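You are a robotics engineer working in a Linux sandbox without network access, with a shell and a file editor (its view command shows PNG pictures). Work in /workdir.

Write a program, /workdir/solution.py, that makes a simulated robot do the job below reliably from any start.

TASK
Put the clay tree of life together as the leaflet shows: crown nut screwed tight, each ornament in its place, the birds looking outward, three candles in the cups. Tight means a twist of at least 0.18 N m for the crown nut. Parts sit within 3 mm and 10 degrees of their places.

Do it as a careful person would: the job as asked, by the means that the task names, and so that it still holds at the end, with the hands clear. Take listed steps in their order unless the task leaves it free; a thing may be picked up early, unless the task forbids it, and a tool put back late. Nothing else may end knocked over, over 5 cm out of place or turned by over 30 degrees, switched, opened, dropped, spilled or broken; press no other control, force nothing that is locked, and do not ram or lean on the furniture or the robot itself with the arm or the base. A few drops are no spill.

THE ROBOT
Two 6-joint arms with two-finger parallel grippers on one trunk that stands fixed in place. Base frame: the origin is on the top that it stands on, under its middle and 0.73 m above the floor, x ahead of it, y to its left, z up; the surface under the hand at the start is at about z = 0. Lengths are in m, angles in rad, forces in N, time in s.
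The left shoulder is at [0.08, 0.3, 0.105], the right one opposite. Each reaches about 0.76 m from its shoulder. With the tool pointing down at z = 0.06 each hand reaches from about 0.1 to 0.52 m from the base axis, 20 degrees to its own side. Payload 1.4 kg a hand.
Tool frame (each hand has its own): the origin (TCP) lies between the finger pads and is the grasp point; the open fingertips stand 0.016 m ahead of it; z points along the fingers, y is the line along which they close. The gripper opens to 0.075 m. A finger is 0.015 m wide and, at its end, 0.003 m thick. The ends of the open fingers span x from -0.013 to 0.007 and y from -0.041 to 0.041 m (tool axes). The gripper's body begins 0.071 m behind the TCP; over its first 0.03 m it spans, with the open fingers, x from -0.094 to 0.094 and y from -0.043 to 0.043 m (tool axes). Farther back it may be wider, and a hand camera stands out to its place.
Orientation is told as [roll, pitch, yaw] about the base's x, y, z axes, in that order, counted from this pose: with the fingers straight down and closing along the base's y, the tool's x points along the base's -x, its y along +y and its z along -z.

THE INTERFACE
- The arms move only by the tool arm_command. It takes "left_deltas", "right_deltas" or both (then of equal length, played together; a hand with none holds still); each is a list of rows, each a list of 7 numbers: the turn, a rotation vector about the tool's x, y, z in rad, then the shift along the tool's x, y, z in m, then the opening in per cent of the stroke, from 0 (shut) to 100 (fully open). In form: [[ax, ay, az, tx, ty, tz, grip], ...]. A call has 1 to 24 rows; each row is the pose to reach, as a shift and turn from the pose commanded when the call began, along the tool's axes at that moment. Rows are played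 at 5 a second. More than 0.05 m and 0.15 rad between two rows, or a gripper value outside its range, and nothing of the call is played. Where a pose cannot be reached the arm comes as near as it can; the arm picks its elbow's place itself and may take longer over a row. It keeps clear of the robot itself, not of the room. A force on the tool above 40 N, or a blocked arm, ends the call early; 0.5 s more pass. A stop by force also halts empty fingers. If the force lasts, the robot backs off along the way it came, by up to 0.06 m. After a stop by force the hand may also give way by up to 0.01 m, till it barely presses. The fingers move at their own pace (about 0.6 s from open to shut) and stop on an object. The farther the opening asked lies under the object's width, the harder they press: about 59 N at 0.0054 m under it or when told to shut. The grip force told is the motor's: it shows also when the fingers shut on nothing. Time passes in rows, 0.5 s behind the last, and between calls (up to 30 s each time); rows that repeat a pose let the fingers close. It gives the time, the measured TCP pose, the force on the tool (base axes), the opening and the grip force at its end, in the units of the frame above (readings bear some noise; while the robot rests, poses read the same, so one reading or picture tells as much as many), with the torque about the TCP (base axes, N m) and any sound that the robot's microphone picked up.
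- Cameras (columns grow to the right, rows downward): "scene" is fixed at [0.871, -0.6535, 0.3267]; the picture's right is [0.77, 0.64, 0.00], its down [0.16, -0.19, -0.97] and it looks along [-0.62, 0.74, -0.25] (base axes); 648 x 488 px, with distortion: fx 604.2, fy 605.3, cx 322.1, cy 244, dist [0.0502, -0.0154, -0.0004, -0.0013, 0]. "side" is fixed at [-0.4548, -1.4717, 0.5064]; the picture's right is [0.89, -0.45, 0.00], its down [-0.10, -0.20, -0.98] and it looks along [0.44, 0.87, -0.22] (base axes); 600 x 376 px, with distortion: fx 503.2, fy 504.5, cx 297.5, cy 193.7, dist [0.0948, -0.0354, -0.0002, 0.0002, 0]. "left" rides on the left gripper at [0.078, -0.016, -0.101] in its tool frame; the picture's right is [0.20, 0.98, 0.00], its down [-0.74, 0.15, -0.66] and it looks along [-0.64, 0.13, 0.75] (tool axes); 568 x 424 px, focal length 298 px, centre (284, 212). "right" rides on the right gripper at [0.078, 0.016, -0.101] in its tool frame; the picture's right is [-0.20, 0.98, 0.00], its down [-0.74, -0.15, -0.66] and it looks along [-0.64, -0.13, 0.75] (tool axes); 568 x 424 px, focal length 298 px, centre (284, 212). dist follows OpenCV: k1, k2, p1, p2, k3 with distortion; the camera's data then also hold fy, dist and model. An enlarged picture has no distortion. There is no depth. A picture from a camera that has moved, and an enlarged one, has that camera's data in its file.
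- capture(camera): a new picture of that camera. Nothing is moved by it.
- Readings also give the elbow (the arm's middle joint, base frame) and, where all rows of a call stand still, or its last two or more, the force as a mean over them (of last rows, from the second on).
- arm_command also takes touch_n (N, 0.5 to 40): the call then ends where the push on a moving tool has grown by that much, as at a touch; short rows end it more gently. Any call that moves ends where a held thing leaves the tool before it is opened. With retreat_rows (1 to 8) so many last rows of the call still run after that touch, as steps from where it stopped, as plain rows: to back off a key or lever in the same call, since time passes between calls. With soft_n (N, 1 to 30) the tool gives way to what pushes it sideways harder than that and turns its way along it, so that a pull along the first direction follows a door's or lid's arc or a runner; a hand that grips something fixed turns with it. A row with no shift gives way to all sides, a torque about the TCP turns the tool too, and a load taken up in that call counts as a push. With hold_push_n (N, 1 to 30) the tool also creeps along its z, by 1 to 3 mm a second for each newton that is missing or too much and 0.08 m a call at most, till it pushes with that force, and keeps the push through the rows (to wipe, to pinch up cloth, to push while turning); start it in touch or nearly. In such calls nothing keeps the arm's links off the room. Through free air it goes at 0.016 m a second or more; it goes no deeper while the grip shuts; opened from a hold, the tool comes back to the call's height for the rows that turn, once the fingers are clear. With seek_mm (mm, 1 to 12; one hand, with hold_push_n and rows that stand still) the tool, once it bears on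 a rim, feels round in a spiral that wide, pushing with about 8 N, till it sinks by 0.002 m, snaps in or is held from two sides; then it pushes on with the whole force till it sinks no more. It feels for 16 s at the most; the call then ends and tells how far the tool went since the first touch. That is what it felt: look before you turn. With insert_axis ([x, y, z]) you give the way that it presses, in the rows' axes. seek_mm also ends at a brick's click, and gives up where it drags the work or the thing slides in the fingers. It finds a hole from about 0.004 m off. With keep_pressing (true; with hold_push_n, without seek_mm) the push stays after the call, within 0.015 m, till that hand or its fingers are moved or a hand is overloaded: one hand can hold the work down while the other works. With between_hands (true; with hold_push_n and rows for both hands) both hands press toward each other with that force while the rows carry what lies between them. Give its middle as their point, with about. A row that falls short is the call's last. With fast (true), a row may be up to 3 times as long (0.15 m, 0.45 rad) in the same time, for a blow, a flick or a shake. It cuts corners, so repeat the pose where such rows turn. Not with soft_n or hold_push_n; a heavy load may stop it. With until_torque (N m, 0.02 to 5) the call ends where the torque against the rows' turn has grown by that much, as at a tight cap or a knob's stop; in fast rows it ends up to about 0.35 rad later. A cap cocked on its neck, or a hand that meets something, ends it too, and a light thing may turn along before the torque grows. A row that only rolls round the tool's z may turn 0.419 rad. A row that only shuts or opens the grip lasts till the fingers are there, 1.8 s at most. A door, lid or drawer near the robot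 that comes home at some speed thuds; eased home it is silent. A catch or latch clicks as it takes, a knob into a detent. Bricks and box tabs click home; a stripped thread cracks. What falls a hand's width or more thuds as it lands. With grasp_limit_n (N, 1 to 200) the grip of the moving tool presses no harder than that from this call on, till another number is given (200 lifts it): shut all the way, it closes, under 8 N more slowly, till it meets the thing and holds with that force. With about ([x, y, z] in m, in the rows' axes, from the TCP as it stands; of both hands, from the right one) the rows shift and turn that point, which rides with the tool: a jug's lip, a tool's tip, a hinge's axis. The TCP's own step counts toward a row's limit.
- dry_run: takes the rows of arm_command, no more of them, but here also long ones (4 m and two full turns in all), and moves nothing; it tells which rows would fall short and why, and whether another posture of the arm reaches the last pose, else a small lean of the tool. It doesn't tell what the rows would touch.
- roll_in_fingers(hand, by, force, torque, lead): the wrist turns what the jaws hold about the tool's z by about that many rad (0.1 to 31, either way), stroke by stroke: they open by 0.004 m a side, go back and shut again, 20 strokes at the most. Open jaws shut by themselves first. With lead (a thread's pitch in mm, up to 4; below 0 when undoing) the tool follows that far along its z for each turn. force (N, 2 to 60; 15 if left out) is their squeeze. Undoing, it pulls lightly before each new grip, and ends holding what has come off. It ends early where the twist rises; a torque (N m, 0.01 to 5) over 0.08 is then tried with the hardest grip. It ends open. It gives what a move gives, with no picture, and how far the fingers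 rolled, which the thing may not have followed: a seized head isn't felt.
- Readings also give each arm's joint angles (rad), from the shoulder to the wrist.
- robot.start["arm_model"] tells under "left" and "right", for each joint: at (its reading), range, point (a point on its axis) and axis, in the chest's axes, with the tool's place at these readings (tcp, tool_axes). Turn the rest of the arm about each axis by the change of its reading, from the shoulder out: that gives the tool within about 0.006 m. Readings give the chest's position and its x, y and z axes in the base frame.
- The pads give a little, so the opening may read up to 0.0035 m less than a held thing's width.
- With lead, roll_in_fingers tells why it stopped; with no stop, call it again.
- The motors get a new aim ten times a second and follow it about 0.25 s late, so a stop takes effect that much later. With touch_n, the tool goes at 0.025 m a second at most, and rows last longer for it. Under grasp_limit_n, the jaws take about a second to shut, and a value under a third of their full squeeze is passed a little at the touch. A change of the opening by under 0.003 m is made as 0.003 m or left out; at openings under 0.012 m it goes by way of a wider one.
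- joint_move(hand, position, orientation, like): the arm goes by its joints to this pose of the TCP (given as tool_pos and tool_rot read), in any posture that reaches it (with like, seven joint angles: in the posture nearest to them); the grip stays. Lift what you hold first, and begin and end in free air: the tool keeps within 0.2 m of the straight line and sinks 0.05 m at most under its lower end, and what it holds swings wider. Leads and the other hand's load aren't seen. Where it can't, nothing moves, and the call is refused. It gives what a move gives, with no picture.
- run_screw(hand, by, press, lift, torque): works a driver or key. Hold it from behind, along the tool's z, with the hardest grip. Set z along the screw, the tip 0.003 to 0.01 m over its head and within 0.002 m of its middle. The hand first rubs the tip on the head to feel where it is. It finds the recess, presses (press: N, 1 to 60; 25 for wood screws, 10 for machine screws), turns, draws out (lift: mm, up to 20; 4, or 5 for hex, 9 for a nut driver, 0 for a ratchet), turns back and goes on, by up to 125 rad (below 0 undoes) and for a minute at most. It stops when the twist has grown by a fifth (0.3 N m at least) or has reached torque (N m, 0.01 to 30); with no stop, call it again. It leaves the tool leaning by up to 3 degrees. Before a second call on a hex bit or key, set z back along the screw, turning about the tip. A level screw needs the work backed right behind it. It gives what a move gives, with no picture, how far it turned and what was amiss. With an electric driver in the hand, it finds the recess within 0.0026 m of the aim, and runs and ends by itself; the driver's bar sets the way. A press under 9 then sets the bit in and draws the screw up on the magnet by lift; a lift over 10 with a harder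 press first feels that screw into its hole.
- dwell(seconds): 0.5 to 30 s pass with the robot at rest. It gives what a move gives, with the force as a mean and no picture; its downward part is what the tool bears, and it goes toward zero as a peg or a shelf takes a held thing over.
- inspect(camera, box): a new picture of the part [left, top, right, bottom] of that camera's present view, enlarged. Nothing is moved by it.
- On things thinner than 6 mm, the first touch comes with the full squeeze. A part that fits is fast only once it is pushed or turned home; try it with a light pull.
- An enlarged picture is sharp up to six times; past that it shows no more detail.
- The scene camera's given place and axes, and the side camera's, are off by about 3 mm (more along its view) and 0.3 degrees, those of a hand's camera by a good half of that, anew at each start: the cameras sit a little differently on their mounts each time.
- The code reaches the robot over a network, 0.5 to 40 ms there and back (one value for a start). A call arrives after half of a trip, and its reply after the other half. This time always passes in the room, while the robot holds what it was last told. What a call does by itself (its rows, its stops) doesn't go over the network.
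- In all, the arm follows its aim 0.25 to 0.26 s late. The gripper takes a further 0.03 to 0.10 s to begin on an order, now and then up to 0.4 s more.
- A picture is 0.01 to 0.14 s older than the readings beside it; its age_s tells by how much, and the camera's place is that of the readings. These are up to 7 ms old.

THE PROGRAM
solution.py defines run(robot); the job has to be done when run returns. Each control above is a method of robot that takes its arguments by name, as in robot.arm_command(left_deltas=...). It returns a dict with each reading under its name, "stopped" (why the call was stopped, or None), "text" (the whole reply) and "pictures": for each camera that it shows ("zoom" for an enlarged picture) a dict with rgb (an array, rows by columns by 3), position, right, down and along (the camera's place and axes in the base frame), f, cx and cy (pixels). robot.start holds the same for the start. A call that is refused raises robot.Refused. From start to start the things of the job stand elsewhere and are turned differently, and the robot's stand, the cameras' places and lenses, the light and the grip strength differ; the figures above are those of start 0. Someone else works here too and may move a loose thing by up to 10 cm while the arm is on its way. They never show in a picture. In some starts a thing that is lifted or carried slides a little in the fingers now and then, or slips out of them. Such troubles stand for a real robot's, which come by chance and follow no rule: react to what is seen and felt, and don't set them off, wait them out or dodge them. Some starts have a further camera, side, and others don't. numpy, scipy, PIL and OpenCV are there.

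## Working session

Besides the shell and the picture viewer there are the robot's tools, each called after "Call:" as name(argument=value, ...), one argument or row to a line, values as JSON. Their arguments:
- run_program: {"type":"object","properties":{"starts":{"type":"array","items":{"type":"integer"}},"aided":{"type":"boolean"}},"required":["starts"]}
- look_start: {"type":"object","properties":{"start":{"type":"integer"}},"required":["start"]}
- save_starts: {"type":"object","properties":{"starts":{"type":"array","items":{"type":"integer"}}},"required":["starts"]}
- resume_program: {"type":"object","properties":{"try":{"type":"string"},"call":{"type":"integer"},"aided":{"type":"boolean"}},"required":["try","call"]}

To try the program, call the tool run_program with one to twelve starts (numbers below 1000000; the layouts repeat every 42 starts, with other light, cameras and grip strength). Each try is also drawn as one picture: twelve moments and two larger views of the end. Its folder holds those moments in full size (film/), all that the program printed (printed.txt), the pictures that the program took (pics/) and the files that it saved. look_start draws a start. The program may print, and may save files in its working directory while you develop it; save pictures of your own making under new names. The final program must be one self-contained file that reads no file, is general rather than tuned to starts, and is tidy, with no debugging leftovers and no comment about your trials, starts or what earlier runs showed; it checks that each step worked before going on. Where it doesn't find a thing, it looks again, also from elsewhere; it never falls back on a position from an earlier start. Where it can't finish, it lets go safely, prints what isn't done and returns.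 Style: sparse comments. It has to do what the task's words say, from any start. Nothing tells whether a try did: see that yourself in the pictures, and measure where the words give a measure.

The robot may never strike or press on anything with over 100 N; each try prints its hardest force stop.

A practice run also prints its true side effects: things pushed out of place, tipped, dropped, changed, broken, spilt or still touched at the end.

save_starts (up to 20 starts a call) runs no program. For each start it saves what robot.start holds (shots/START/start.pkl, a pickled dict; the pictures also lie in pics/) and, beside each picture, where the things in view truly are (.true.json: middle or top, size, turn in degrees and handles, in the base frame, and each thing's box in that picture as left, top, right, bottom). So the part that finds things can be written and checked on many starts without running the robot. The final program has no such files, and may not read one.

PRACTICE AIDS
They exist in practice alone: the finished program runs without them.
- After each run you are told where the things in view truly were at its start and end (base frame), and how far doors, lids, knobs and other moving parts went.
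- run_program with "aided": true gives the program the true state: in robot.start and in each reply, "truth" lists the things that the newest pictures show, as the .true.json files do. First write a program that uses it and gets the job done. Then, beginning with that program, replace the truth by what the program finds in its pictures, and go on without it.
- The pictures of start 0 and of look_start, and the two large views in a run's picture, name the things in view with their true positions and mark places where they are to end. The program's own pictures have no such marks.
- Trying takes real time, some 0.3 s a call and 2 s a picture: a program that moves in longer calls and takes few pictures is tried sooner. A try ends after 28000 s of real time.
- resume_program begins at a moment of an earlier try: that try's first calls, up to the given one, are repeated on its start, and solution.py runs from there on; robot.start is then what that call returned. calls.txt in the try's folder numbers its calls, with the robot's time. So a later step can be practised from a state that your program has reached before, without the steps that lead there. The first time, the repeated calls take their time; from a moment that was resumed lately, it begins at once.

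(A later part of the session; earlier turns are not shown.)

```bash
cd /workdir; cat src/f_plan.py src/g_eyes.py
```

```text
# ---------------------------------------------------------------- planning

BACK = 0.045
SLACK = 0.015
JOINT_EFFORT = np.array([1.5, 1.5, 1.2, 0.7, 0.7, 0.5])


class Limb:
    """An arm in some postures, as an obstacle."""
    colour = None

    def __init__(self, arm, postures, margin):
        X, radii = arm.balls(np.array(postures), arm.opening)
        keep = (radii > 0.008) | (np.arange(len(radii)) % 3 == 0)
        self.middles, self.radii = X[:, keep].reshape(-1, 3), np.tile(radii[keep] + margin, len(X))
        self.points = np.vstack([self.middles - 0.09, self.middles + 0.09])

    def field(self, X):
        return (cdist(X, self.middles) - self.radii).min(1)


class Unseen:
    """The room that unknown things might fill: all of it at first, then only what lies round the kit."""
    name, colour, points = "unseen", None, np.array([[-2, -2, 0], [2, 2, 0.3]])

    def __init__(self, kit=None):
        self.edges = None if kit is None else ConvexHull(kit[:, :2]).equations

    def beyond(self, X):
        return (X[..., :2] @ self.edges[:, :2].T + self.edges[:, 2]).max(-1)

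    def field(self, X):
        if self.edges is None:
            return np.minimum(X[:, 2] - 0.155, np.maximum(0.87 * (0.43 - X[:, 0]) + 0.5 * X[:, 2], X[:, 2] - 0.28))
        return np.maximum(0.8 * X[:, 2] + 0.6 * (0.06 - self.beyond(X)), X[:, 2] - 0.3)


def clearance(arm, Q, opening, things, load=None):
    """How far links, hand and load (a kind, its pose in the tool's frame) keep from things, table and upper arm."""
    X, radii = arm.balls(Q, opening)
    body = slice(len(LINK_RADII) - 2, len(LINK_RADII) + 19)
    own = (np.linalg.norm(X[:, body, None] - X[:, None, :3], axis=-1) - radii[body, None] - radii[:3]).min((1, 2))
    least = np.min([distances(things, X, radii), 2.5 * (X[..., 2] - radii).min(1) + 0.001, own], 0)
    if load is not None:
        X = apply(arm.forward(Q) @ load[1], load[0].balls)
        least = np.min([least, distances(things, X, 0.002), X[..., 2].min(1)], 0)
    return least


def stations(arm, kind, poses, rise, things, grasps=None, widths=None, wanted=None):
    """For each grasp and each pose of a part, the cost of taking it there and lifting it by rise, or the reverse."""
    grasps, widths = (kind.grasps, kind.widths) if grasps is None else (grasps, widths)
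    tools = poses[None] @ grasps[:, None]
    stops = [tools, tools @ pose(None, -BACK * EZ), shifted(tools, rise * EZ)]
    Q, room = arm.solve(np.array(stops))
    room = room.min(0)
    ok = (room > 0.03) & (np.abs(Q - Q[0]).max((0, -1)) < 1.0)
    if wanted is not None:
        ok &= wanted[:, None]
    clear = np.zeros(ok.shape)
    for width in np.unique(widths):
        pick = np.nonzero(ok & (widths == width)[:, None])
        least = np.full(len(pick[0]), 0.04)
        for stop, share, opening in ((0, 1, SLACK), (1, 0.45, SLACK), (1, 1, SLACK), (2, 0.4, 0), (2, 1, 0)):
            live = least > 0.002
            if live.any():
                q = (1 - share) * Q[0][pick][live] + share * Q[stop][pick][live]
                least[live] = np.minimum(least[live], clearance(arm, q, width + opening, things))
        clear[pick] = least
    reach = np.linalg.norm(tools[..., :2, 3] - arm.base[:2, 3], axis=-1)
    cost = 0.03 / np.maximum(room, 0.01) + 0.004 / np.maximum(clear, 1e-3) + 0.15 * np.abs(Q[0, ..., 4]) + 0.04 * Q[0, ..., 5] ** 2
    return np.where(clear > 0.002, cost + 3 * np.maximum(reach - 0.42, 0), np.inf)


def find_path(arm, goal, opening, things, load, rng):
    """Postures that lead to the goal at a safe distance from everything, or None."""
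    ends = np.array([arm.q, goal])
    tips, tight = arm.forward(ends)[:, :3, 3], clearance(arm, ends, opening, things, load)

    def free(Q):
        away = cdist(arm.forward(Q)[:, :3, 3], tips)
        need = np.minimum((np.minimum(0.6 * tight, tight) - 0.001 + 0.18 * away).min(1), 0.022)
        return clearance(arm, Q, opening, things, load) > need

    def passable(a, b):
        Q = np.linspace(a, b, int(norm((b - a) * JOINT_EFFORT) / 0.045) + 3)[1:-1]
        return free(Q[::4]).all() and free(Q).all()

    if passable(*ends):
        return ends[1:]
    for count, spread in ((60, 0.15), (150, 0.3), (400, 0.6)):
        along = np.clip(rng.uniform(-0.4, 1.4, (count, 1)), 0, 1)
        nodes = ends[0] + along * (ends[1] - ends[0]) + rng.normal(size=(count, 6)) * rng.uniform(0, spread, (count, 1))
        nodes[:, 1] -= rng.uniform(0, 2 * spread + 0.2, count)
        nodes = np.clip(nodes, JOINT_LOW + 0.12, JOINT_HIGH - 0.12)
        nodes = np.vstack([ends, nodes[free(nodes) & (arm.solve(arm.forward(nodes))[1] > 0.03)]])
        lengths = cdist(nodes * JOINT_EFFORT, nodes * JOINT_EFFORT) + 0.1
        tried = np.zeros(lengths.shape, bool)
        for _ in range(2 * count):
            far, before = dijkstra(lengths, indices=1, return_predecessors=True)
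            if far[0] > 1e3:
                break
            way = [0]
            while way[-1] != 1:
                way.append(before[way[-1]])
            for a, b in zip(way, way[1:]):
                if not tried[a, b] and not passable(nodes[a], nodes[b]):
                    lengths[a, b] = lengths[b, a] = 1e6
                    break
                tried[a, b] = True
            else:
                return nodes[way[1:]]
    return None


# ---------------------------------------------------------------- moving about and looking

class Trouble(Exception):
    """A step did not go as planned."""


class Table:
    """The arms and the things on the table, as far as they are known."""

    def __init__(self, robot):
        self.robot = robot
        self.rng = np.random.default_rng(1)
        self.kinds = make_kinds()
        self.arms = [Arm(robot, hand) for hand in HANDS]
        self.things, self.fixtures, self.unseen = [], [], Thing(Unseen())
        self.foot, self.glances = None, []

    def other(self, arm):
        return self.arms[arm is self.arms[0]]

    def obstacles(self, *without):
        frame = [Thing(self.kinds["arm mount"], arm.base @ pose(None, BASE[arm.hand])) for arm in self.arms]
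        frame += [Thing(self.kinds["pole"]), self.unseen]
        return frame + self.fixtures + [t for t in self.things if not any(t.carried_by(w) for w in without)]

    def neighbour(self, arm, postures=None, margin=0.015):
        other = self.other(arm)
        return [Thing(Limb(other, [other.q] if postures is None else postures, margin))]

    def move(self, thing, T):
        change = T @ inv(thing.pose)
        for t in self.things:
            if t.carried_by(thing):
                t.pose = change @ t.pose

    def travel(self, arm, q, load=None, may_clear=True):
        """Moves an arm to a posture; the other arm goes home first if it is in the way and may be sent."""
        held = load and inv(arm.tool) @ load.pose
        carried, opening = load and (load.kind, held), max(arm.grip, arm.opening)
        if may_clear and distances(self.neighbour(arm, margin=0.05), *arm.balls(np.linspace(arm.q, q, 8), opening)).min() < 0.02:
            self.park(self.other(arm))
        path = find_path(arm, q, opening, self.obstacles(load) + self.neighbour(arm), carried, self.rng)
        if path is None:
            raise Trouble("no free way for the arm")
        whole = arm.follow(path, rest=2)
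        if load:
            self.move(load, arm.tool @ held)
        if not whole:
            raise Trouble(f"the arm was stopped: {arm.reply['stopped']}")

    def park(self, arm):
        if np.abs(arm.q - arm.home).max() > 0.1:
            self.travel(arm, arm.home, may_clear=False)

    def viewpoints(self, arm, target, near, far, without=(), steep=(25, 90), beside=None, count=4000):
        """Postures in which the camera has the target in plain view, and the directions it looks along.
        The other arm is taken to be at home unless its postures are given."""
        rng, out = self.rng, target - BASE[arm.hand]
        slope = np.arcsin(rng.uniform(*np.sin(np.radians(steep)), count))
        R = spin(2, rng.normal(np.arctan2(out[1], out[0]), 1.2, count)) @ spin(1, np.pi / 2 + slope)
        R = R @ spin(2, rng.normal(np.pi / 2, 1.0, count))
        eyes = target - R[..., 2] * rng.uniform(near, far, (count, 1))
        Q, room = arm.solve(pose(R @ spin(0, -rng.uniform(0.2, 0.35, count)), eyes) @ inv(arm.lens))
        Q, eyes = Q[room > 0.1][:400], eyes[room > 0.1][:400]
        if not len(Q):
            return Q, eyes
        beside = [self.other(arm).home] if beside is None else beside
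        rays = unit(eyes - target)
        sight = target + rays[:, None] * np.geomspace(0.012, 0.85 * np.linalg.norm(eyes - target, axis=1), 24).T[..., None]
        links = arm.balls(Q, STROKE)[0][:, :len(LINK_RADII) - 3]
        ok = np.linalg.norm(sight[:, :, None] - links[:, None], axis=-1).min((1, 2)) > 0.07
        screens = [t for t in self.obstacles(*without) if t is not self.unseen] + self.neighbour(arm, beside[:1], -0.004)
        ok &= distances(screens, sight, 0.0) > 0.005
        ok &= clearance(arm, Q, STROKE, self.obstacles() + self.neighbour(arm, beside)) > 0.025
        return Q[ok], -rays[ok]

    def around(self, point, radius, without=None):
        """Shapes and poses of the parts near a point."""
        return [(t.kind.shape, t.pose) for t in self.things if t is not without and norm(t.centre - point) < t.kind.radius + radius]

    def fit(self, views, thing, belief, hands, reaches=(6, 4, 2, 1), start=None):
        if thing.kind.round:
            belief, axis = belief.copy(), thing.pose[:3, 2]
            belief[:3, :3] = inv(inv(belief[:3, :3]) + 0.05 * np.outer(axis, axis))
        others = self.around(thing.centre, thing.kind.radius + 0.08, thing) + hands
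        return Fit(views, thing.kind, thing.pose, belief, others, reaches, start)

    def visit(self, arm, q):
        arm.grip = STROKE
        try:
            self.travel(arm, q)
        except Trouble:
            return False
        return True

    def learn(self, arm, movable, count):
        """Learns the arm's flaws by looking at the foot from many sides."""
        foot, visited, wanted = self.foot, [], len(arm.sightings) + count
        self.park(self.other(arm))
        for _ in range(2 * count):
            Q = np.vstack([self.viewpoints(arm, foot.centre, 0.2, far, [foot], (20, 90))[0] for far in (0.3, 0.45, 0.7)])
            if len(arm.sightings) == wanted or not len(Q):
                break
            distance = np.linalg.norm((arm.forward(Q) @ arm.lens)[:, :3, 3] - foot.centre, axis=1)
            merit = -4 * distance - 0.15 * np.linalg.norm((Q - arm.q) * JOINT_EFFORT, axis=1)
            if visited:
                merit += cdist(Q * [2, 1, 1, 1.3, 1.3, 0.6], np.array(visited) * [2, 1, 1, 1.3, 1.3, 0.6]).min(1)
            visited.append(Q[np.argmax(merit)])
            if self.visit(arm, visited[-1]):
                view = arm.look(foot.points, 0.01 if len(arm.sightings) > 1 else 0.05)
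                fit = self.fit([view], foot, information(0.12, 0.04), arm.fingers(), (35, 25, 16, 10, 6, 4, 2, 1))
                if fit.score > 0.45:
                    arm.sightings.append([arm.reading, inv(view.pose) @ fit.pose, fit.weights, None])
                    self.move(foot, calibrate(arm, foot, movable))
        return len(arm.sightings) >= 4

    def learn_both(self, count):
        arms = sorted(self.arms, key=lambda arm: norm(BASE[arm.hand] - self.foot.centre))
        learnt = [self.learn(arm, arm is arms[0], count) for arm in arms]
        for sighting in arms[0].sightings + arms[1].sightings:
            sighting[3] = self.foot.pose if sighting[3] is None else sighting[3]
        if not all(learnt):
            raise Trouble("the foot could not be seen well enough")

    # ------------------------------------------------------------ searching

    def patches(self, arm, view, shrink, point, without=None):
        screens = arm.fingers() + [(t.kind.shape, t.pose) for t in self.fixtures if t.kind.name == "leaflet"]
        view.slack = 0.0015 if arm.sightings else 0.01
        return find_patches(view, self.around(point, 2, without), screens, shrink, view.scale(point))

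    def close_up(self, arm, points, kinds, without=None):
        """The patch that might be one of the kinds, in an enlarged picture of these points."""
        view, middle = arm.look(points, 0.022), (points.min(0) + points.max(0)) / 2
        reach = (0.5 * np.ptp(points, axis=0).max() + 0.015) * view.scale(middle)
        found = [(norm(p.middle - view.project(middle)), p) for p in self.patches(arm, view, 4, middle, without)
                 if any(p.might_be(k) for k in kinds)]
        return min([f for f in found if f[0] < reach], key=lambda f: f[0], default=(0, None))[1]

    def identify(self, arm, patch, kinds, least=0.55):
        """Adds the thing that a patch of a wide picture shows, if it is of one of the kinds."""
        rays = patch.view.direction(patch.pixels)
        points = patch.view.pose[:3, 3] + rays * norm(patch.point - patch.view.pose[:3, 3])
        patch = self.close_up(arm, points, kinds)
        if patch:
            others = self.around(patch.point, 0.2) + arm.fingers()
            score, kind, T = recognise([patch], [k for k in kinds if patch.might_be(k)], others)
            if score > least and distances(self.things, apply(T, kind.balls)[None], 0.0)[0] > 0:
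                self.things.append(Thing(kind, kind.settled(T), patch))
                return self.things[-1]

    def confirm(self, arm, thing):
        """Holds a second view against the first. A thing that it does not bear out is forgotten."""
        first, score = thing.glimpse, 0
        second = self.close_up(arm, thing.points, [thing.kind], thing)
        if second:
            kinds = [k for k in self.kinds.values() if k.colour is not None and first.might_be(k) and second.might_be(k)]
            score, kind, T = recognise([first, second], kinds, self.around(thing.centre, 0.2, thing))
        if score > 0.6:
            thing.kind, thing.pose, thing.glimpse = kind, kind.settled(T), None
        else:
            self.things.remove(thing)

    def missing(self, kit, sure):
        """The kinds of which the table has too few."""
        found = [t.kind for t in self.things if not (sure and t.glimpse)]
        return [kind for kind in dict.fromkeys(kit) if found.count(kind) < kit.count(kind)]

    @staticmethod
    def shows(arm, cameras, X, before):
        """Which points the cameras show from above, and from another direction than before."""
        rays = unit(X - cameras[..., None, :3, 3])
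        return arm.has_in_view(cameras, X) & (rays[..., 2] < -0.55) & ((rays * before).sum(-1) < 0.93)

    def next_view(self, X, worth, before):
        """Sends an arm where most of the points' worth is in view. Points that no arm gets to see lose worth."""
        best = (0, None, None)
        for arm in self.arms:
            chance = worth ** 2 * (np.linalg.norm(X - BASE[arm.hand], axis=1) < 0.66) + 1e-12
            for k in self.rng.choice(len(X), 3, p=chance / chance.sum()):
                Q = self.viewpoints(arm, X[k], 0.22, 0.5, self.things, (35, 90), count=2000)[0][:80]
                if not len(Q):
                    worth[k] *= 0.6
                    continue
                gain = self.shows(arm, arm.forward(Q) @ arm.lens, X, before) @ worth
                gain = gain / (2.5 + np.linalg.norm((Q - arm.q) * JOINT_EFFORT, axis=1))
                best = max(best, (gain.max(), arm, Q[np.argmax(gain)]), key=lambda b: b[0])
        return best[1] if best[1] and self.visit(*best[1:]) else None

    def search(self, kit, near, spread):
        """Looks over the table, beginning round a point, till every part of the kit is seen from two sides."""
        cells = np.mgrid[0.0:0.68:0.03, -0.75:0.68:0.03, 0.015:0.02].reshape(3, -1).T
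        cells = cells[distances([t for t in self.obstacles(*self.things) if t is not self.unseen], cells[:, None], 0.0) > 0.006]
        worth, leads = 1 / (1 + (np.linalg.norm(cells - near, axis=1) / spread) ** 3), np.zeros(len(cells))
        for _ in range(45):
            if not self.missing(kit, True):
                break
            unsure = [t for t in self.things if t.glimpse]
            X = np.vstack([cells] + [t.centre for t in unsure])
            before = np.vstack([0 * cells] + [t.glimpse.view.direction(t.glimpse.middle) for t in unsure])
            worth /= worth.max()
            wanted = (worth + leads) * (1 if self.missing(kit, False) else 0.001)
            wanted, start = np.r_[wanted, np.full(len(unsure), 10.0)], wanted + 1e-15
            arm = self.next_view(X, wanted, before)
            fade = wanted[:len(cells)] / start
            if arm:
                view = arm.look()
                shown = self.shows(arm, view.pose, X, before)
                sight = X[:, None] + np.linspace(0.03, 0.5, 16)[:, None] * (view.pose[:3, 3] - X[:, None])
                fade *= np.where(shown, np.where(distances(self.things + self.fixtures, sight, 0.0) > 0.008, 0.03, 0.4), 1)[:len(cells)]
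            worth, leads = worth * fade, leads * fade * 0.8
            if arm:
                for k, thing in enumerate(unsure, len(cells)):
                    if shown[k] and distances([t for t in self.things if t is not thing], sight[k:k + 1], 0.0)[0] > 0.008:
                        self.confirm(arm, thing)
                for point in self.scan(arm, view, kit, cells):
                    leads[np.argmin(np.linalg.norm(cells - point, axis=1))] = 6
        return not self.missing(kit, False)

    def scan(self, arm, view, kit, cells):
        """Identifies what is new in a wide picture; returns the places of patches at its edges."""
        leads = []
        for patch in self.patches(arm, view, 1, view.pose[:3, 3] * [1, 1, 0]):
            kinds = [k for k in self.missing(kit, True) if patch.might_be(k)]
            if kinds and np.linalg.norm(cells - patch.point, axis=1).min() < 0.04:
                if self.shows(arm, view.pose, patch.point[None], 0)[0]:
                    self.identify(arm, patch, kinds)
                else:
                    leads.append(patch.point)
        return leads

    def glance(self, arm, point):
        """A wide picture of a point from above, if the arm can get one, and the patches in it."""
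        Q, rays = self.viewpoints(arm, point, 0.28, 0.55, self.things, (45, 90))
        if len(Q):
            self.visit(arm, Q[np.argmin(np.linalg.norm((Q - arm.q) * JOINT_EFFORT, axis=1) + 3 * rays[:, 2])])
        view = arm.look()
        self.glances.append((arm, arm.reading, view))
        return self.patches(arm, view, 1, point)

    def find_foot(self):
        """Looks along the table for a large patch of the foot's colour, then straight at it."""
        foot = self.kinds["foot"]
        spots = [(0.22, 0.08), (0.42, 0.1), (0.32, 0.34), (0.2, 0.5), (0.42, 0.4), (0.15, 0.2)] * 2
        for (x, y), arm in itertools.product(spots, self.arms):
            if self.foot and len(self.glances) > 5:
                return
            large = [p for p in self.glance(arm, np.array([x, y * arm.side, 0])) if p.might_be(foot) and p.area > 0.3 * foot.area]
            if large and not self.foot and large[0].point[1] * arm.side > -0.12:
                for patch in self.glance(arm, large[0].point)[:2]:
                    if not self.foot and patch.might_be(foot):
                        self.foot = self.identify(arm, patch, [foot], 0.65)
        if not self.foot:
            raise Trouble("the foot is not to be found")

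    def survey(self, kit):
        """Finds the foot, learns the arms by it, then finds the fixtures and the parts."""
        for arm in self.arms:
            arm.jump(arm.home)
        self.find_foot()
        self.foot.pose, self.foot.glimpse = pose(spin(2, heading(self.foot.pose)), self.foot.centre * [1, 1, 0]), None
        self.learn_both(6)
        self.find_fixtures()
        self.search(kit, self.foot.centre, 0.45)
        self.unseen = Thing(Unseen(np.vstack([t.points for t in self.obstacles() if t is not self.unseen])))

    def find_fixtures(self):
        for arm, reading, view in self.glances:
            view.pose = arm.camera(reading)
        views, masks = [g[2] for g in self.glances], [g[0].screen for g in self.glances]
        for name in ("leaflet", "pin rack", "candle rack"):
            kind = self.kinds[name]
            (x0, y0, _), (x1, y1, top) = kind.points.min(0), kind.points.max(0)
            far, low = (0.15, 0.002) if name == "leaflet" else (x1, top)
            corners = np.array([(x0, y0, low), (x0, y1, low), (far, y1, top), (far, y0, top)])
            spots = np.mgrid[0.1:0.66:0.009, -0.7:0.6:0.009, 0:1].reshape(3, -1).T
            spots = spots[distances(self.things + self.fixtures, spots[:, None] + corners / 2 - [0, 0, 0.003], 0.0) > 0.005]
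            score, T = find_board(views, masks, corners, pose(np.tile(np.eye(3), (len(spots), 1, 1)), spots))
            if score > 0.3:
                self.fixtures.append(Thing(kind, T))
```

```bash
cd /workdir; cat src/h_hands.py tools/harness.py tools/fake.py tools/offline.py tools/world.py tools/lay.py tools/build.py tools/show.py tmp/s1.py
```

```text
# ---------------------------------------------------------------- taking and placing

class Place:
    """Where a part is to sit (mm, in its host's frame), and how deep it goes in or on."""

    def __init__(self, name, kind, host, at, depth, yaw=0.0):
        self.name, self.kind, self.on, self.part = name, kind, host, None
        self.seat, self.depth = pose(spin(2, yaw), np.array(at) * MM), depth * MM
        self.rise = self.depth + 0.012

    @property
    def pose(self):
        return self.seat if self.on is None else self.on.part.pose @ self.seat


def leaflet_steps(kinds):
    """The leaflet's steps. The foot's -y is its front and its -x the left."""
    def step(name, kind, host, at, depth, yaw=0.0):
        steps.append(Place(name, kinds[kind], host, at, depth, yaw))
        return steps[-1]

    steps = []
    base = step("foot", "foot", None, (0, 0, 0), 0)
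    sides = (("left", -1), ("right", 1))
    for kind, row, y in (("pomegranate", "front", -41), ("cactus", "back", 41)):
        for side, s in sides:
            step(f"{row} {side} {kind}", kind, base, (36 * s, y, 21.9), 15)
    long = step("long bough", "long bough", base, (0, 0, 51.4), 97.6)
    for kind, (side, s) in zip(("pink flower", "orange flower"), sides):
        step(kind, kind, long, (90 * s, 0, 18.8), 15)
    step("bead", "bead", base, (0, 0, 77.4), 71.6)
    short = step("short bough", "short bough", base, (0, 0, 113.4), 35.6)
    crown = step("crown nut", "crown nut", base, (0, 0, 139.4), 9.6)
    for kind, (side, s) in zip(("teal bird", "yellow bird"), sides):
        step(kind, kind, short, (52 * s, 0, 26.5), 15, np.pi * (s < 0))
    step("top candle", "candle", crown, (0, 0, 18), 16)
    for side, s in sides:
        step(f"{side} candle", "candle", long, (135 * s, 0, 38), 16)
    return steps


# ---- development harness
import pickle, time, base64, zlib, os, sys, traceback
np.set_printoptions(precision=1, suppress=True, linewidth=170)
SHOTS = []
def draw(view, items, name, others=()):
    im = view.rgb[:, :, ::-1].astype(np.uint8).copy()
    for k, (s, T) in enumerate(items):
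        h = [o for j, (s2, P) in enumerate(list(items) + list(others)) if j != k for o in outlines(view, s2, P)]
        X, n, a, b = contour(view, s, T, h, 5)
        for p in view.pixels(X): cv2.circle(im, (int(p[0] * 16 - 8), int(p[1] * 16 - 8)), 14, (255, 255, 255), -1, cv2.LINE_AA, 4)
    SHOTS.append(name)
    cv2.imwrite(f"d{len(SHOTS):03d}_{name.replace(' ', '_')}.jpg", im)
class Counted:
    def __init__(s, robot): s._r = robot; s.n = 0; s.t = 0; s.log = []
    def __getattr__(s, k):
        f = getattr(s._r, k)
        if k in ('start', 'Refused'): return f
        def g(**kw):
            r = f(**kw); s.n += 1; s.t = r.get('time_s', s.t); s.last = r
            return r
        return g
NAMES = {'tree foot': 'foot', 'long bough': 'long bough', 'short bough': 'short bough', 'clay pomegranate': 'pomegranate', 'clay cactus': 'cactus',
         'clay flower': 'pink flower', 'clay bird': 'teal bird', 'purple candle': 'candle', 'trunk bead': 'bead', 'crown nut': 'crown nut'}
def truth_things(kinds, TT):
    out = []
    for t in TT:
        k = kinds[NAMES[t['name']]]
        if t['tilt'] == 0: T = pose(spin(2, t['yaw'] * DEG), [*t['centre'][:2], 0])
        else:
            R = spin(2, t['yaw'] * DEG) @ spin(0, t['tilt'] * DEG); T = pose(R, np.array(t['centre']) - R @ k.centre)
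        out.append(Thing(k, T))
    return out
def save_state(job, name):
    st = dict(things=[(t.kind.name, t.pose, job.things.index(t.host) if t.host else None) for t in job.things],
              fixtures=[(t.kind.name, t.pose) for t in job.fixtures], edges=job.unseen.kind.edges,
              parts=[job.things.index(p.part) if p.part in job.things else None for p in getattr(job, 'steps', [])],
              arms=[{k: v for k, v in a.__dict__.items() if k in ('flaws', 'aim', 'bias', 'sense', 'grip', 'told_lens', 'sightings')} for a in job.arms], call=job.robot.n)
    pickle.dump(st, open(f'state_{job.robot.n:04d}_{name.replace(" ", "_")}.pkl', 'wb'))
def load_state(job, blob):
    st = pickle.loads(zlib.decompress(base64.b64decode(blob)))
    job.things = [Thing(job.kinds[n], T) for n, T, h in st['things']]; job.fixtures = [Thing(job.kinds[n], T) for n, T in st['fixtures']]
    job.unseen.kind.edges = st['edges']
    for t, s in zip(job.things, st['things']): t.host = None if s[2] is None else job.things[s[2]]
    for p, k in zip(getattr(job, 'steps', []), st['parts']): p.part = None if k is None else job.things[k]
    job.foot = next(t for t in job.things if t.kind.name == 'foot')
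    if hasattr(job, 'steps'): job.steps[0].part = job.foot
    for a, d in zip(job.arms, st['arms']): a.__dict__.update(d); a.assume(a.flaws)
    job.robot.n = st['call'] + 2
    return st
LOG = open('log.txt', 'w')
def log(*a): print(*a, file=LOG, flush=True)
RECS = []
_recognise = recognise
def recognise(patches, kinds, others):
    t = time.time(); r = _recognise(patches, kinds, others)
    score, kind, T = r
    name = f"rec{len(patches)} {kind.name if kind else None} {score:.2f}"
    if kind:
        draw(patches[-1].view, [(kind.shape, T)], name)
        log(len(SHOTS), name, apply(T, kind.centre) * 1e3, 'tilt', round(angle(T[:3, 2], EZ) / DEG), 'low', round(apply(T, kind.points)[:, 2].min() * 1e3, 1), [k.name for k in kinds], round(time.time() - t, 1))
    return r
_find_board = find_board
def find_board(views, masks, corners, places):
    t = time.time(); score, T = _find_board(views, masks, corners, places); log('board', corners[2] * 1e3, round(score, 2), T[:3, 3] * 1e3, round(heading(T) / DEG, 1), round(time.time() - t, 1))
    if len(corners) and corners[2, 2] > 0.1: pickle.dump([(v.rgb.astype(np.uint8), v.pose, v.f, m) for v, m in zip(views, masks)], open('glances.pk', 'wb'))
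    return score, T
# kinematic stand-in for the robot, for logic tests. exec after the solution's source.
import pickle,sys
sys.path.insert(0,'/workdir/tools')
from lay import truth as _truth
_RGB={BLUE:(50,65,140),PINK:(200,55,105),GREEN:(45,115,55),RED:(180,45,38),ORANGE:(215,85,30),YELLOW:(200,180,50),TEAL:(50,135,140),PURPLE:(105,45,150),WOOD:(225,200,150),GREY:(215,215,210),DARK:(35,35,35),METAL:(130,125,115)}
_N={'tree foot':'foot','long bough':'long bough','short bough':'short bough','clay pomegranate':'pomegranate','clay cactus':'cactus','clay flower':['pink flower','orange flower'],'clay bird':['teal bird','yellow bird'],'purple candle':'candle','trunk bead':'bead','crown nut':'crown nut'}
def finger0(side,_c={}):
    cuts = [(16, -5.5, 6, 2.2), (-16, -30, 8, 6.5), (-32, -44, 9.5, 12), (-50, -88, 12, 22), (-62, -94, 14, 28)]
    if side not in _c: _c[side]=[Piece(DARK, [(x, side * y, z) for z, x0, x1, thick in pair for x in (x0, x1) for y in (0, thick)]) for pair in zip(cuts, cuts[1:])]
    return _c[side]
def fake_things(K,s):
    import os
    f=f'/workdir/worlds/{s}.pkl'
    if os.path.exists(f): return [Thing(K[n],T) for n,T in pickle.load(open(f,'rb'))]
    LEAF=pickle.load(open('/workdir/tmp/leaflets.pkl','rb')); LEAF[0]=(np.array([0.54,0,0]),1); LEAF[13]=(np.array([0.54,-0.3,0]),1)
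    out=[]; rng=np.random.default_rng(s); cnt={}
    for t in _truth(s):
        n=_N[t['name']]
        if isinstance(n,list): cnt[t['name']]=i=cnt.get(t['name'],s)+1; n=n[i%2]
        k=K[n]; R=spin(2,t['yaw']*DEG)@spin(0,t['tilt']*DEG*(rng.choice([-1,1]) if 'bird' in n else 1))
        out.append(Thing(k,shifted(k.resting(R),[*t['centre'][:2],0])))
    return out+[Thing(K['leaflet'],pose(None,[*LEAF[s][0][:2],0]))]
class Fake:
    class Refused(Exception): pass
    def __init__(f,s,K,seed=0,quiet=False,slip=0.0,shove=0.0):
        f.rng=np.random.default_rng(1000*seed+s); f.K=K; f.things=fake_things(K,s); S=pickle.load(open(f'/workdir/shots/{s}/start.pkl','rb'))
        f.t=0; f.calls=0; f.pics=0; f.arm={}; f.hits=[]; f.events=[]; f.slip=slip; f.shove=shove; f.turned=0
        class NR:
            start=S
            def capture(_,camera): return S
        for h in HANDS:
            a=Arm(NR(),h); a.assume(FLAWS+FLAW_SPREAD*f.rng.normal(size=24)*np.r_[[.5]*3,[.8]*3,[.5]*18]); a.cmd=forward(h,a.reading); a.held=None; f.arm[h]=a
        f.scene=View(S['pictures']['scene'])
        f.start=f.reply(); f.start['pictures']={c:f.capture(c)['pictures'][c] for c in ('left','right','scene')}; f.start['truth']=_truth(s)
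    def reply(f,stopped=None):
        r=dict(stopped=stopped,text='',time_s=f.t); f.calls+=1
        for h,a in f.arm.items():
            T=forward(h,a.reading); r[h+'_tool_pos']=T[:3,3].round(4).tolist(); r[h+'_tool_rot']=Rotation.from_matrix(T[:3,:3]@DOWN).as_euler('xyz').round(3).tolist()
            r[h+'_grip_width']=a.opening; r[h+'_ft_force']=r[h+'_mean force']=[0,0,0]; r[h+'_wrist_torque']=[0,0,0]; r[h+'_gripper_force']=0
        return r
    def render(f,camera,box=None):
        f.pics+=1
        a=f.arm.get(camera); v0=a.wide if a else f.scene; told=forward(camera,a.reading)@a.told_lens if a else v0.pose; true=a.tool@a.lens if a else v0.pose
        z=1 if box is None else v0.size[0]/(box[2]-box[0]); c=v0.centre if box is None else (v0.centre-box[:2])*z
        w,h=v0.size; pic=dict(rgb=np.zeros((h//2,w//2,3)),position=told[:3,3],right=told[:3,0],down=told[:3,1],along=told[:3,2],f=v0.f*z/2,cx=c[0]/2,cy=c[1]/2)
        v=View(pic); v.pose=true; rays=v.rays(np.stack(np.meshgrid(np.arange(w//2)+.5,np.arange(h//2)+.5),-1)).astype(np.float32)
        im=np.zeros((h//2,w//2,3),np.float32)+(170,122,78); near=np.zeros(im.shape[:2],np.float32)
        for sh,T in [([slab(GREY,[(0,2),(3,2),(151.5,259),(148.5,259)],-210.5,210.5)] if t.kind.name=='leaflet' else t.kind.shape,t.pose) for t in f.things]+([(finger0(k),T) for k,(_,T) in zip((1,-1),a.fingers())]+a.fingers()[2:] if a else []):
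            for o in outlines(v,sh,T):
                if not o.whole and o.colour!=DARK: continue
                m=np.zeros(near.shape,np.uint8); cv2.fillConvexPoly(m,np.clip((o.polygon-.5)*8,-1e6,1e6).round().astype(np.int32),1,shift=3); i=np.nonzero(m)
                if not len(i[0]): continue
                d=(rays[i]@o.front.astype(np.float32)).min(1); k=(d>near[i])&(d>(rays[i]@o.back.astype(np.float32)).max(1)); i=(i[0][k],i[1][k]); near[i]=d[k]; im[i]=_RGB[o.colour]
        im=cv2.resize(im,(int(w),int(h)),interpolation=cv2.INTER_LINEAR)
        return dict(pic,rgb=im.astype(np.uint8),f=v0.f*z,cx=c[0],cy=c[1],**({} if a else dict(dist=[0]*5,fy=v0.f*z)))
    def capture(f,camera): return dict(pictures={camera:f.render(camera)})
    def inspect(f,camera,box): return dict(pictures={'zoom':f.render(camera,np.array(box,float))})
    def dwell(f,seconds): f.t+=seconds; return f.reply()
    def carry(f,thing,T):
        D=T@inv(thing.pose)
        for t in f.things:
            if t.carried_by(thing): t.pose=D@t.pose
    def seats(f,thing):
        for t in f.things:
            n=t.kind.name
            if t is thing or t.carried_by(thing): continue
            m=thing.kind.name
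            if m in('long bough','bead','short bough','crown nut'):
                if n=='foot': yield t,t.pose@pose(None,[0,0,{'long bough':.050,'bead':.076,'short bough':.112,'crown nut':.138}[m]])
            elif m=='candle':
                for p in {'long bough':[(.135,0,.038),(-.135,0,.038)],'crown nut':[(0,0,.018)]}.get(n,[]): yield t,t.pose@pose(None,p)
            elif m!='foot':
                for p in {'foot':[(x,y,.0215) for x in(-.036,.036) for y in(-.041,.041)],'long bough':[(.09,0,.0188),(-.09,0,.0188)],'short bough':[(.052,0,.0265),(-.052,0,.0265)]}.get(n,[]): yield t,t.pose@pose(None,p)
    def release(f,a,dropped=False):
        t=a.held[0]; a.held=None; t.host=None
        for host,S in f.seats(t):
            e=t.pose[:3,3]-S[:3,3]
            if norm(e[:2])<0.003 and -0.006<e[2]<(0.1 if t.kind.name in('long bough','bead','short bough') else 0.012) and t.pose[2,2]>0.97:
                yaw=heading(t.pose)
                if 'bough' in t.kind.name: yaw=heading(S)+np.clip(wrap(2*(yaw-heading(S)))/2,-.15,.15)+(np.pi if abs(wrap(yaw-heading(S)))>1.6 else 0)
                f.carry(t,pose(spin(2,yaw),S[:3,3])); t.host=host; f.events.append(('seated',t.kind.name,(e*1e3).round(1).tolist())); return
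        low=apply(t.pose,t.kind.points)[:,2].min(); c=t.centre
        if low>0.01: f.events.append(('DROP',t.kind.name,round(low,3))); c=c+f.rng.normal(size=3)*0.02*(t.kind.radius<0.05)
        else: f.events.append(('table',t.kind.name,round(low,4)))
        up=t.pose[2,:3]; k=t.kind
        if k.round and k.shank>0.012 and (low>0.01 or up[2]<0.999): u=unit([up[0]+1e-3,up[1],0])*.98+[0,0,-.1 if up[2]<0 else .1]
        elif 'bird' in k.name: u=EY*np.sign(up[1]+1e-9)
        else: u=EZ if up[2]>0.7 else unit([up[0],up[1],0])
        R=swing(t.pose[:3,:3]@unit(u),EZ)@t.pose[:3,:3]; f.carry(t,shifted(k.resting(R),[c[0],c[1],0]))
    def go(f,a,T,grip=None):
        q,room=inverse(a.hand,T); q=np.clip(q,JOINT_LOW,JOINT_HIGH); lag=FRICTION_LAG; q=q+f.rng.normal(size=6)*6e-4*(np.abs(T-a.cmd).max()>1e-9); a.cmd=T
        a.reading=np.clip(a.reading,q-lag,q+lag); stop=None
        if a.held:
            t,G=a.held; before=heading(t.pose); f.carry(t,a.tool@G)
            if t.kind.name=='crown nut' and t.host: f.turned+=wrap(before-heading(t.pose))
            if f.rng.random()<f.slip and a.tool[2,3]>0.06:
                if f.rng.random()<0.3: f.release(a,True); a.opening=0; stop='the held thing left the tool'
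                else: a.held=(t,nudged(G,f.rng.normal(size=6)*[0,.08,0,.002,0,.002],np.zeros(3))); f.events.append(('slid',t.kind.name))
        elif grip and f.rng.random()<f.shove:
            t=min([t for t in f.things if t.kind.colour is not None and t.host is None],key=lambda t:norm(t.centre-a.tool[:3,3]))
            for _ in range(20):
                P=nudged(t.pose,np.r_[0,0,f.rng.normal()*.3,f.rng.uniform(-.07,.07,2),0]); X=apply(P,t.kind.balls)
                if norm(t.centre-a.tool[:3,3])>0.1 and 0.1<P[0,3]<0.5 and distances([u for u in f.things if not u.carried_by(t)],X[None],0.)[0]>0.015: f.carry(t,P); f.events.append(('shoved',t.kind.name)); break
        if grip is not None:
            w=grip*STROKE/100
            if a.held and w>a.opening+0.001: f.release(a)
            if not a.held and w<a.opening:
                for t in f.things:
                    if t.kind.colour is None: continue
                    X=apply(inv(a.tool)@t.pose,t.kind.field.skin); k=(X[:,2]<0.016)&(X[:,2]>-0.02)&(X[:,0]<0.007)&(X[:,0]>-0.006-(0.016-X[:,2])*0.76)&(np.abs(X[:,1])<a.opening/2+.001)
                    if k.sum()>3 and np.ptp(X[k,1])>w:
                        w=np.ptp(X[k,1])-0.001; off=(X[k,1].max()+X[k,1].min())/2
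                        if t.host is None: f.carry(t,shifted(t.pose,-off*a.tool[:3,1]))
                        a.held=(t,inv(a.tool)@t.pose); f.events.append(('grip',t.kind.name,round(off*1e3,1))); break
            if not a.held or w>a.opening-0.1: a.opening=max(w,a.opening) if (a.held and grip==0 and w==0) else w
        others=[t for t in f.things if not(a.held and t.carried_by(a.held[0]))]
        X,r=a.balls(a.q,a.opening); r=r-np.where(r>0.006,0.005,0)
        for t in others:
            d=distances([t],X[None],r)[0]
            if d<-0.0015: f.hits.append((round(f.t,1),a.hand,t.kind.name,round(d,4)))
        if (X[:,2]-r).min()<-0.002: f.hits.append((round(f.t,1),a.hand,'table',round((X[:,2]-r).min(),4)))
        return stop
    def arm_command(f,left_deltas=None,right_deltas=None,**kw):
        stop=None
        for h,rows in (('left',left_deltas),('right',right_deltas)):
            if rows is None: continue
            a=f.arm[h]; rows=np.array(rows); T0=a.cmd; P=[np.eye(4)]+[pose(turn(r[:3]),r[3:6]) for r in rows]
            if not 1<=len(rows)<=24 or any(norm(gap(A,B)[:3])>(0.45 if kw.get('fast') else 0.15) or norm(gap(A,B)[3:])>(0.15 if kw.get('fast') else 0.05) for A,B in zip(P,P[1:])): raise f.Refused('row too long')
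            for D,r in zip(P[1:],rows):
                f.t+=0.2; stop=f.go(a,T0@D,r[6])
                if stop: break
        f.t+=0.5; return f.reply(stop)
    def joint_move(f,hand,position,orientation,like=None):
        f.t+=2.5; f.go(f.arm[hand],pose(Rotation.from_euler('xyz',orientation).as_matrix()@DOWN,position)); return f.reply()
"""offline.py start [seed slip shove]: runs solution.py on the stand-in"""
import sys,os,time,shutil
os.environ['OMP_NUM_THREADS']=os.environ['OPENBLAS_NUM_THREADS']='1'
s=int(sys.argv[1]); d=f'/workdir/tmp/off{s}'; shutil.rmtree(d,ignore_errors=True); os.makedirs(d); os.chdir(d)
exec(compile(open('/workdir/solution.py').read(),'/workdir/solution.py','exec')); exec(compile(open('/workdir/tools/fake.py').read(),'/workdir/tools/fake.py','exec'))
_a=[float(v) for v in sys.argv[2:]]+[0,0,0]
FAKE=Fake(s,make_kinds(),int(_a[0]),slip=_a[1],shove=_a[2]); _t=time.time()
run(FAKE)
print('EVENTS',FAKE.events); print('HITS',len(FAKE.hits),FAKE.hits[:8]); print('start',s,'sim',round(FAKE.t),'calls',FAKE.calls,'pics',FAKE.pics,'real',round(time.time()-_t))
# truth -> things (needs dev.py loaded)
from lay import truth
LEAF=pickle.load(open('/workdir/tmp/leaflets.pkl','rb')); LEAF[0]=(np.array([0.54,0,0]),1)
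class NoRobot:
    def __init__(s,start): s.start=start
    def capture(s,camera): return s.start
def start_of(s): return pickle.load(open(f'/workdir/shots/{s}/start.pkl','rb'))
import json,glob,pickle,numpy as np
def truth(s):
    T={}
    for f in glob.glob(f'/workdir/shots/{s}/pics/*.true.json'):
        for t in json.load(open(f))['things']:
            T[(t['name'],tuple(t['centre']))]=t
    return [T[k] for k in sorted(T)]
if __name__=='__main__':
  for s in range(42):
    T=truth(s)
    f=[t for t in T if t['name']=='tree foot'][0]
    b=[t for t in T if t['name']=='long bough'][0]
    odd=[(t['name'],t['centre'],t['tilt']) for t in T if (t['name']=='clay bird')!=(t['tilt']!=0) or (t['name']=='clay bird' and t['tilt']!=90) or t['foot_top_z'][0]>0.002]
    print(s,'foot',f['centre'][:2],f['yaw'],'LB',b['centre'][:2],b['yaw'],odd, set(tuple(t['size']) for t in T if t['name'] in('tree foot','long bough')))
#!/usr/bin/env python
"""build.py [script.py [state.pkl]] -> solution.py (final form without arguments)"""
import sys,glob,base64,zlib
src=''.join(open(f).read() for f in sorted(glob.glob('/workdir/src/?_*.py')))
if len(sys.argv)>1:
    src+=open('/workdir/tools/harness.py').read()
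    src+='\nSTATE = %r\n'%(base64.b64encode(zlib.compress(open(sys.argv[2],'rb').read())).decode() if len(sys.argv)>2 else None)
    src+=open(sys.argv[1]).read()
compile(src,'solution.py','exec')
open('/workdir/solution.py','w').write(src); print(src.count('\n'),'lines')
"""show.py run pattern cols width -> tmp/m1.png"""
import sys,glob,cv2,re,os
sys.path.insert(0,'/workdir/tools')
from mont import mont
d=sorted(glob.glob(f'/workdir/runs/{int(sys.argv[1]):03d}_*'))[0] if sys.argv[1].isdigit() else sys.argv[1]
fs=[f for f in sorted(glob.glob(d+'/**/d*.jpg',recursive=True)) if re.search(sys.argv[2],os.path.basename(f))]
mont([cv2.imread(f) for f in fs],'/workdir/tmp/m1.png',int(sys.argv[3]),int(sys.argv[4]),[os.path.basename(f)[1:-4] for f in fs]); print(len(fs))
def run(robot):
    job = Table(Counted(robot)); t0 = time.time()
    kit = [p.kind for p in leaflet_steps(job.kinds)]
    _s = job.search
    def search(*a):
        save_state(job, 'learned'); log('learned', job.robot.t, time.time() - t0); return _s(*a)
    job.search = search
    job.survey(kit)
    save_state(job, 'surveyed')
    print('missing', [k.name for k in job.missing(kit, True)], len(job.things), len(job.fixtures), 't', job.robot.t, 'real', round(time.time() - t0))
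```

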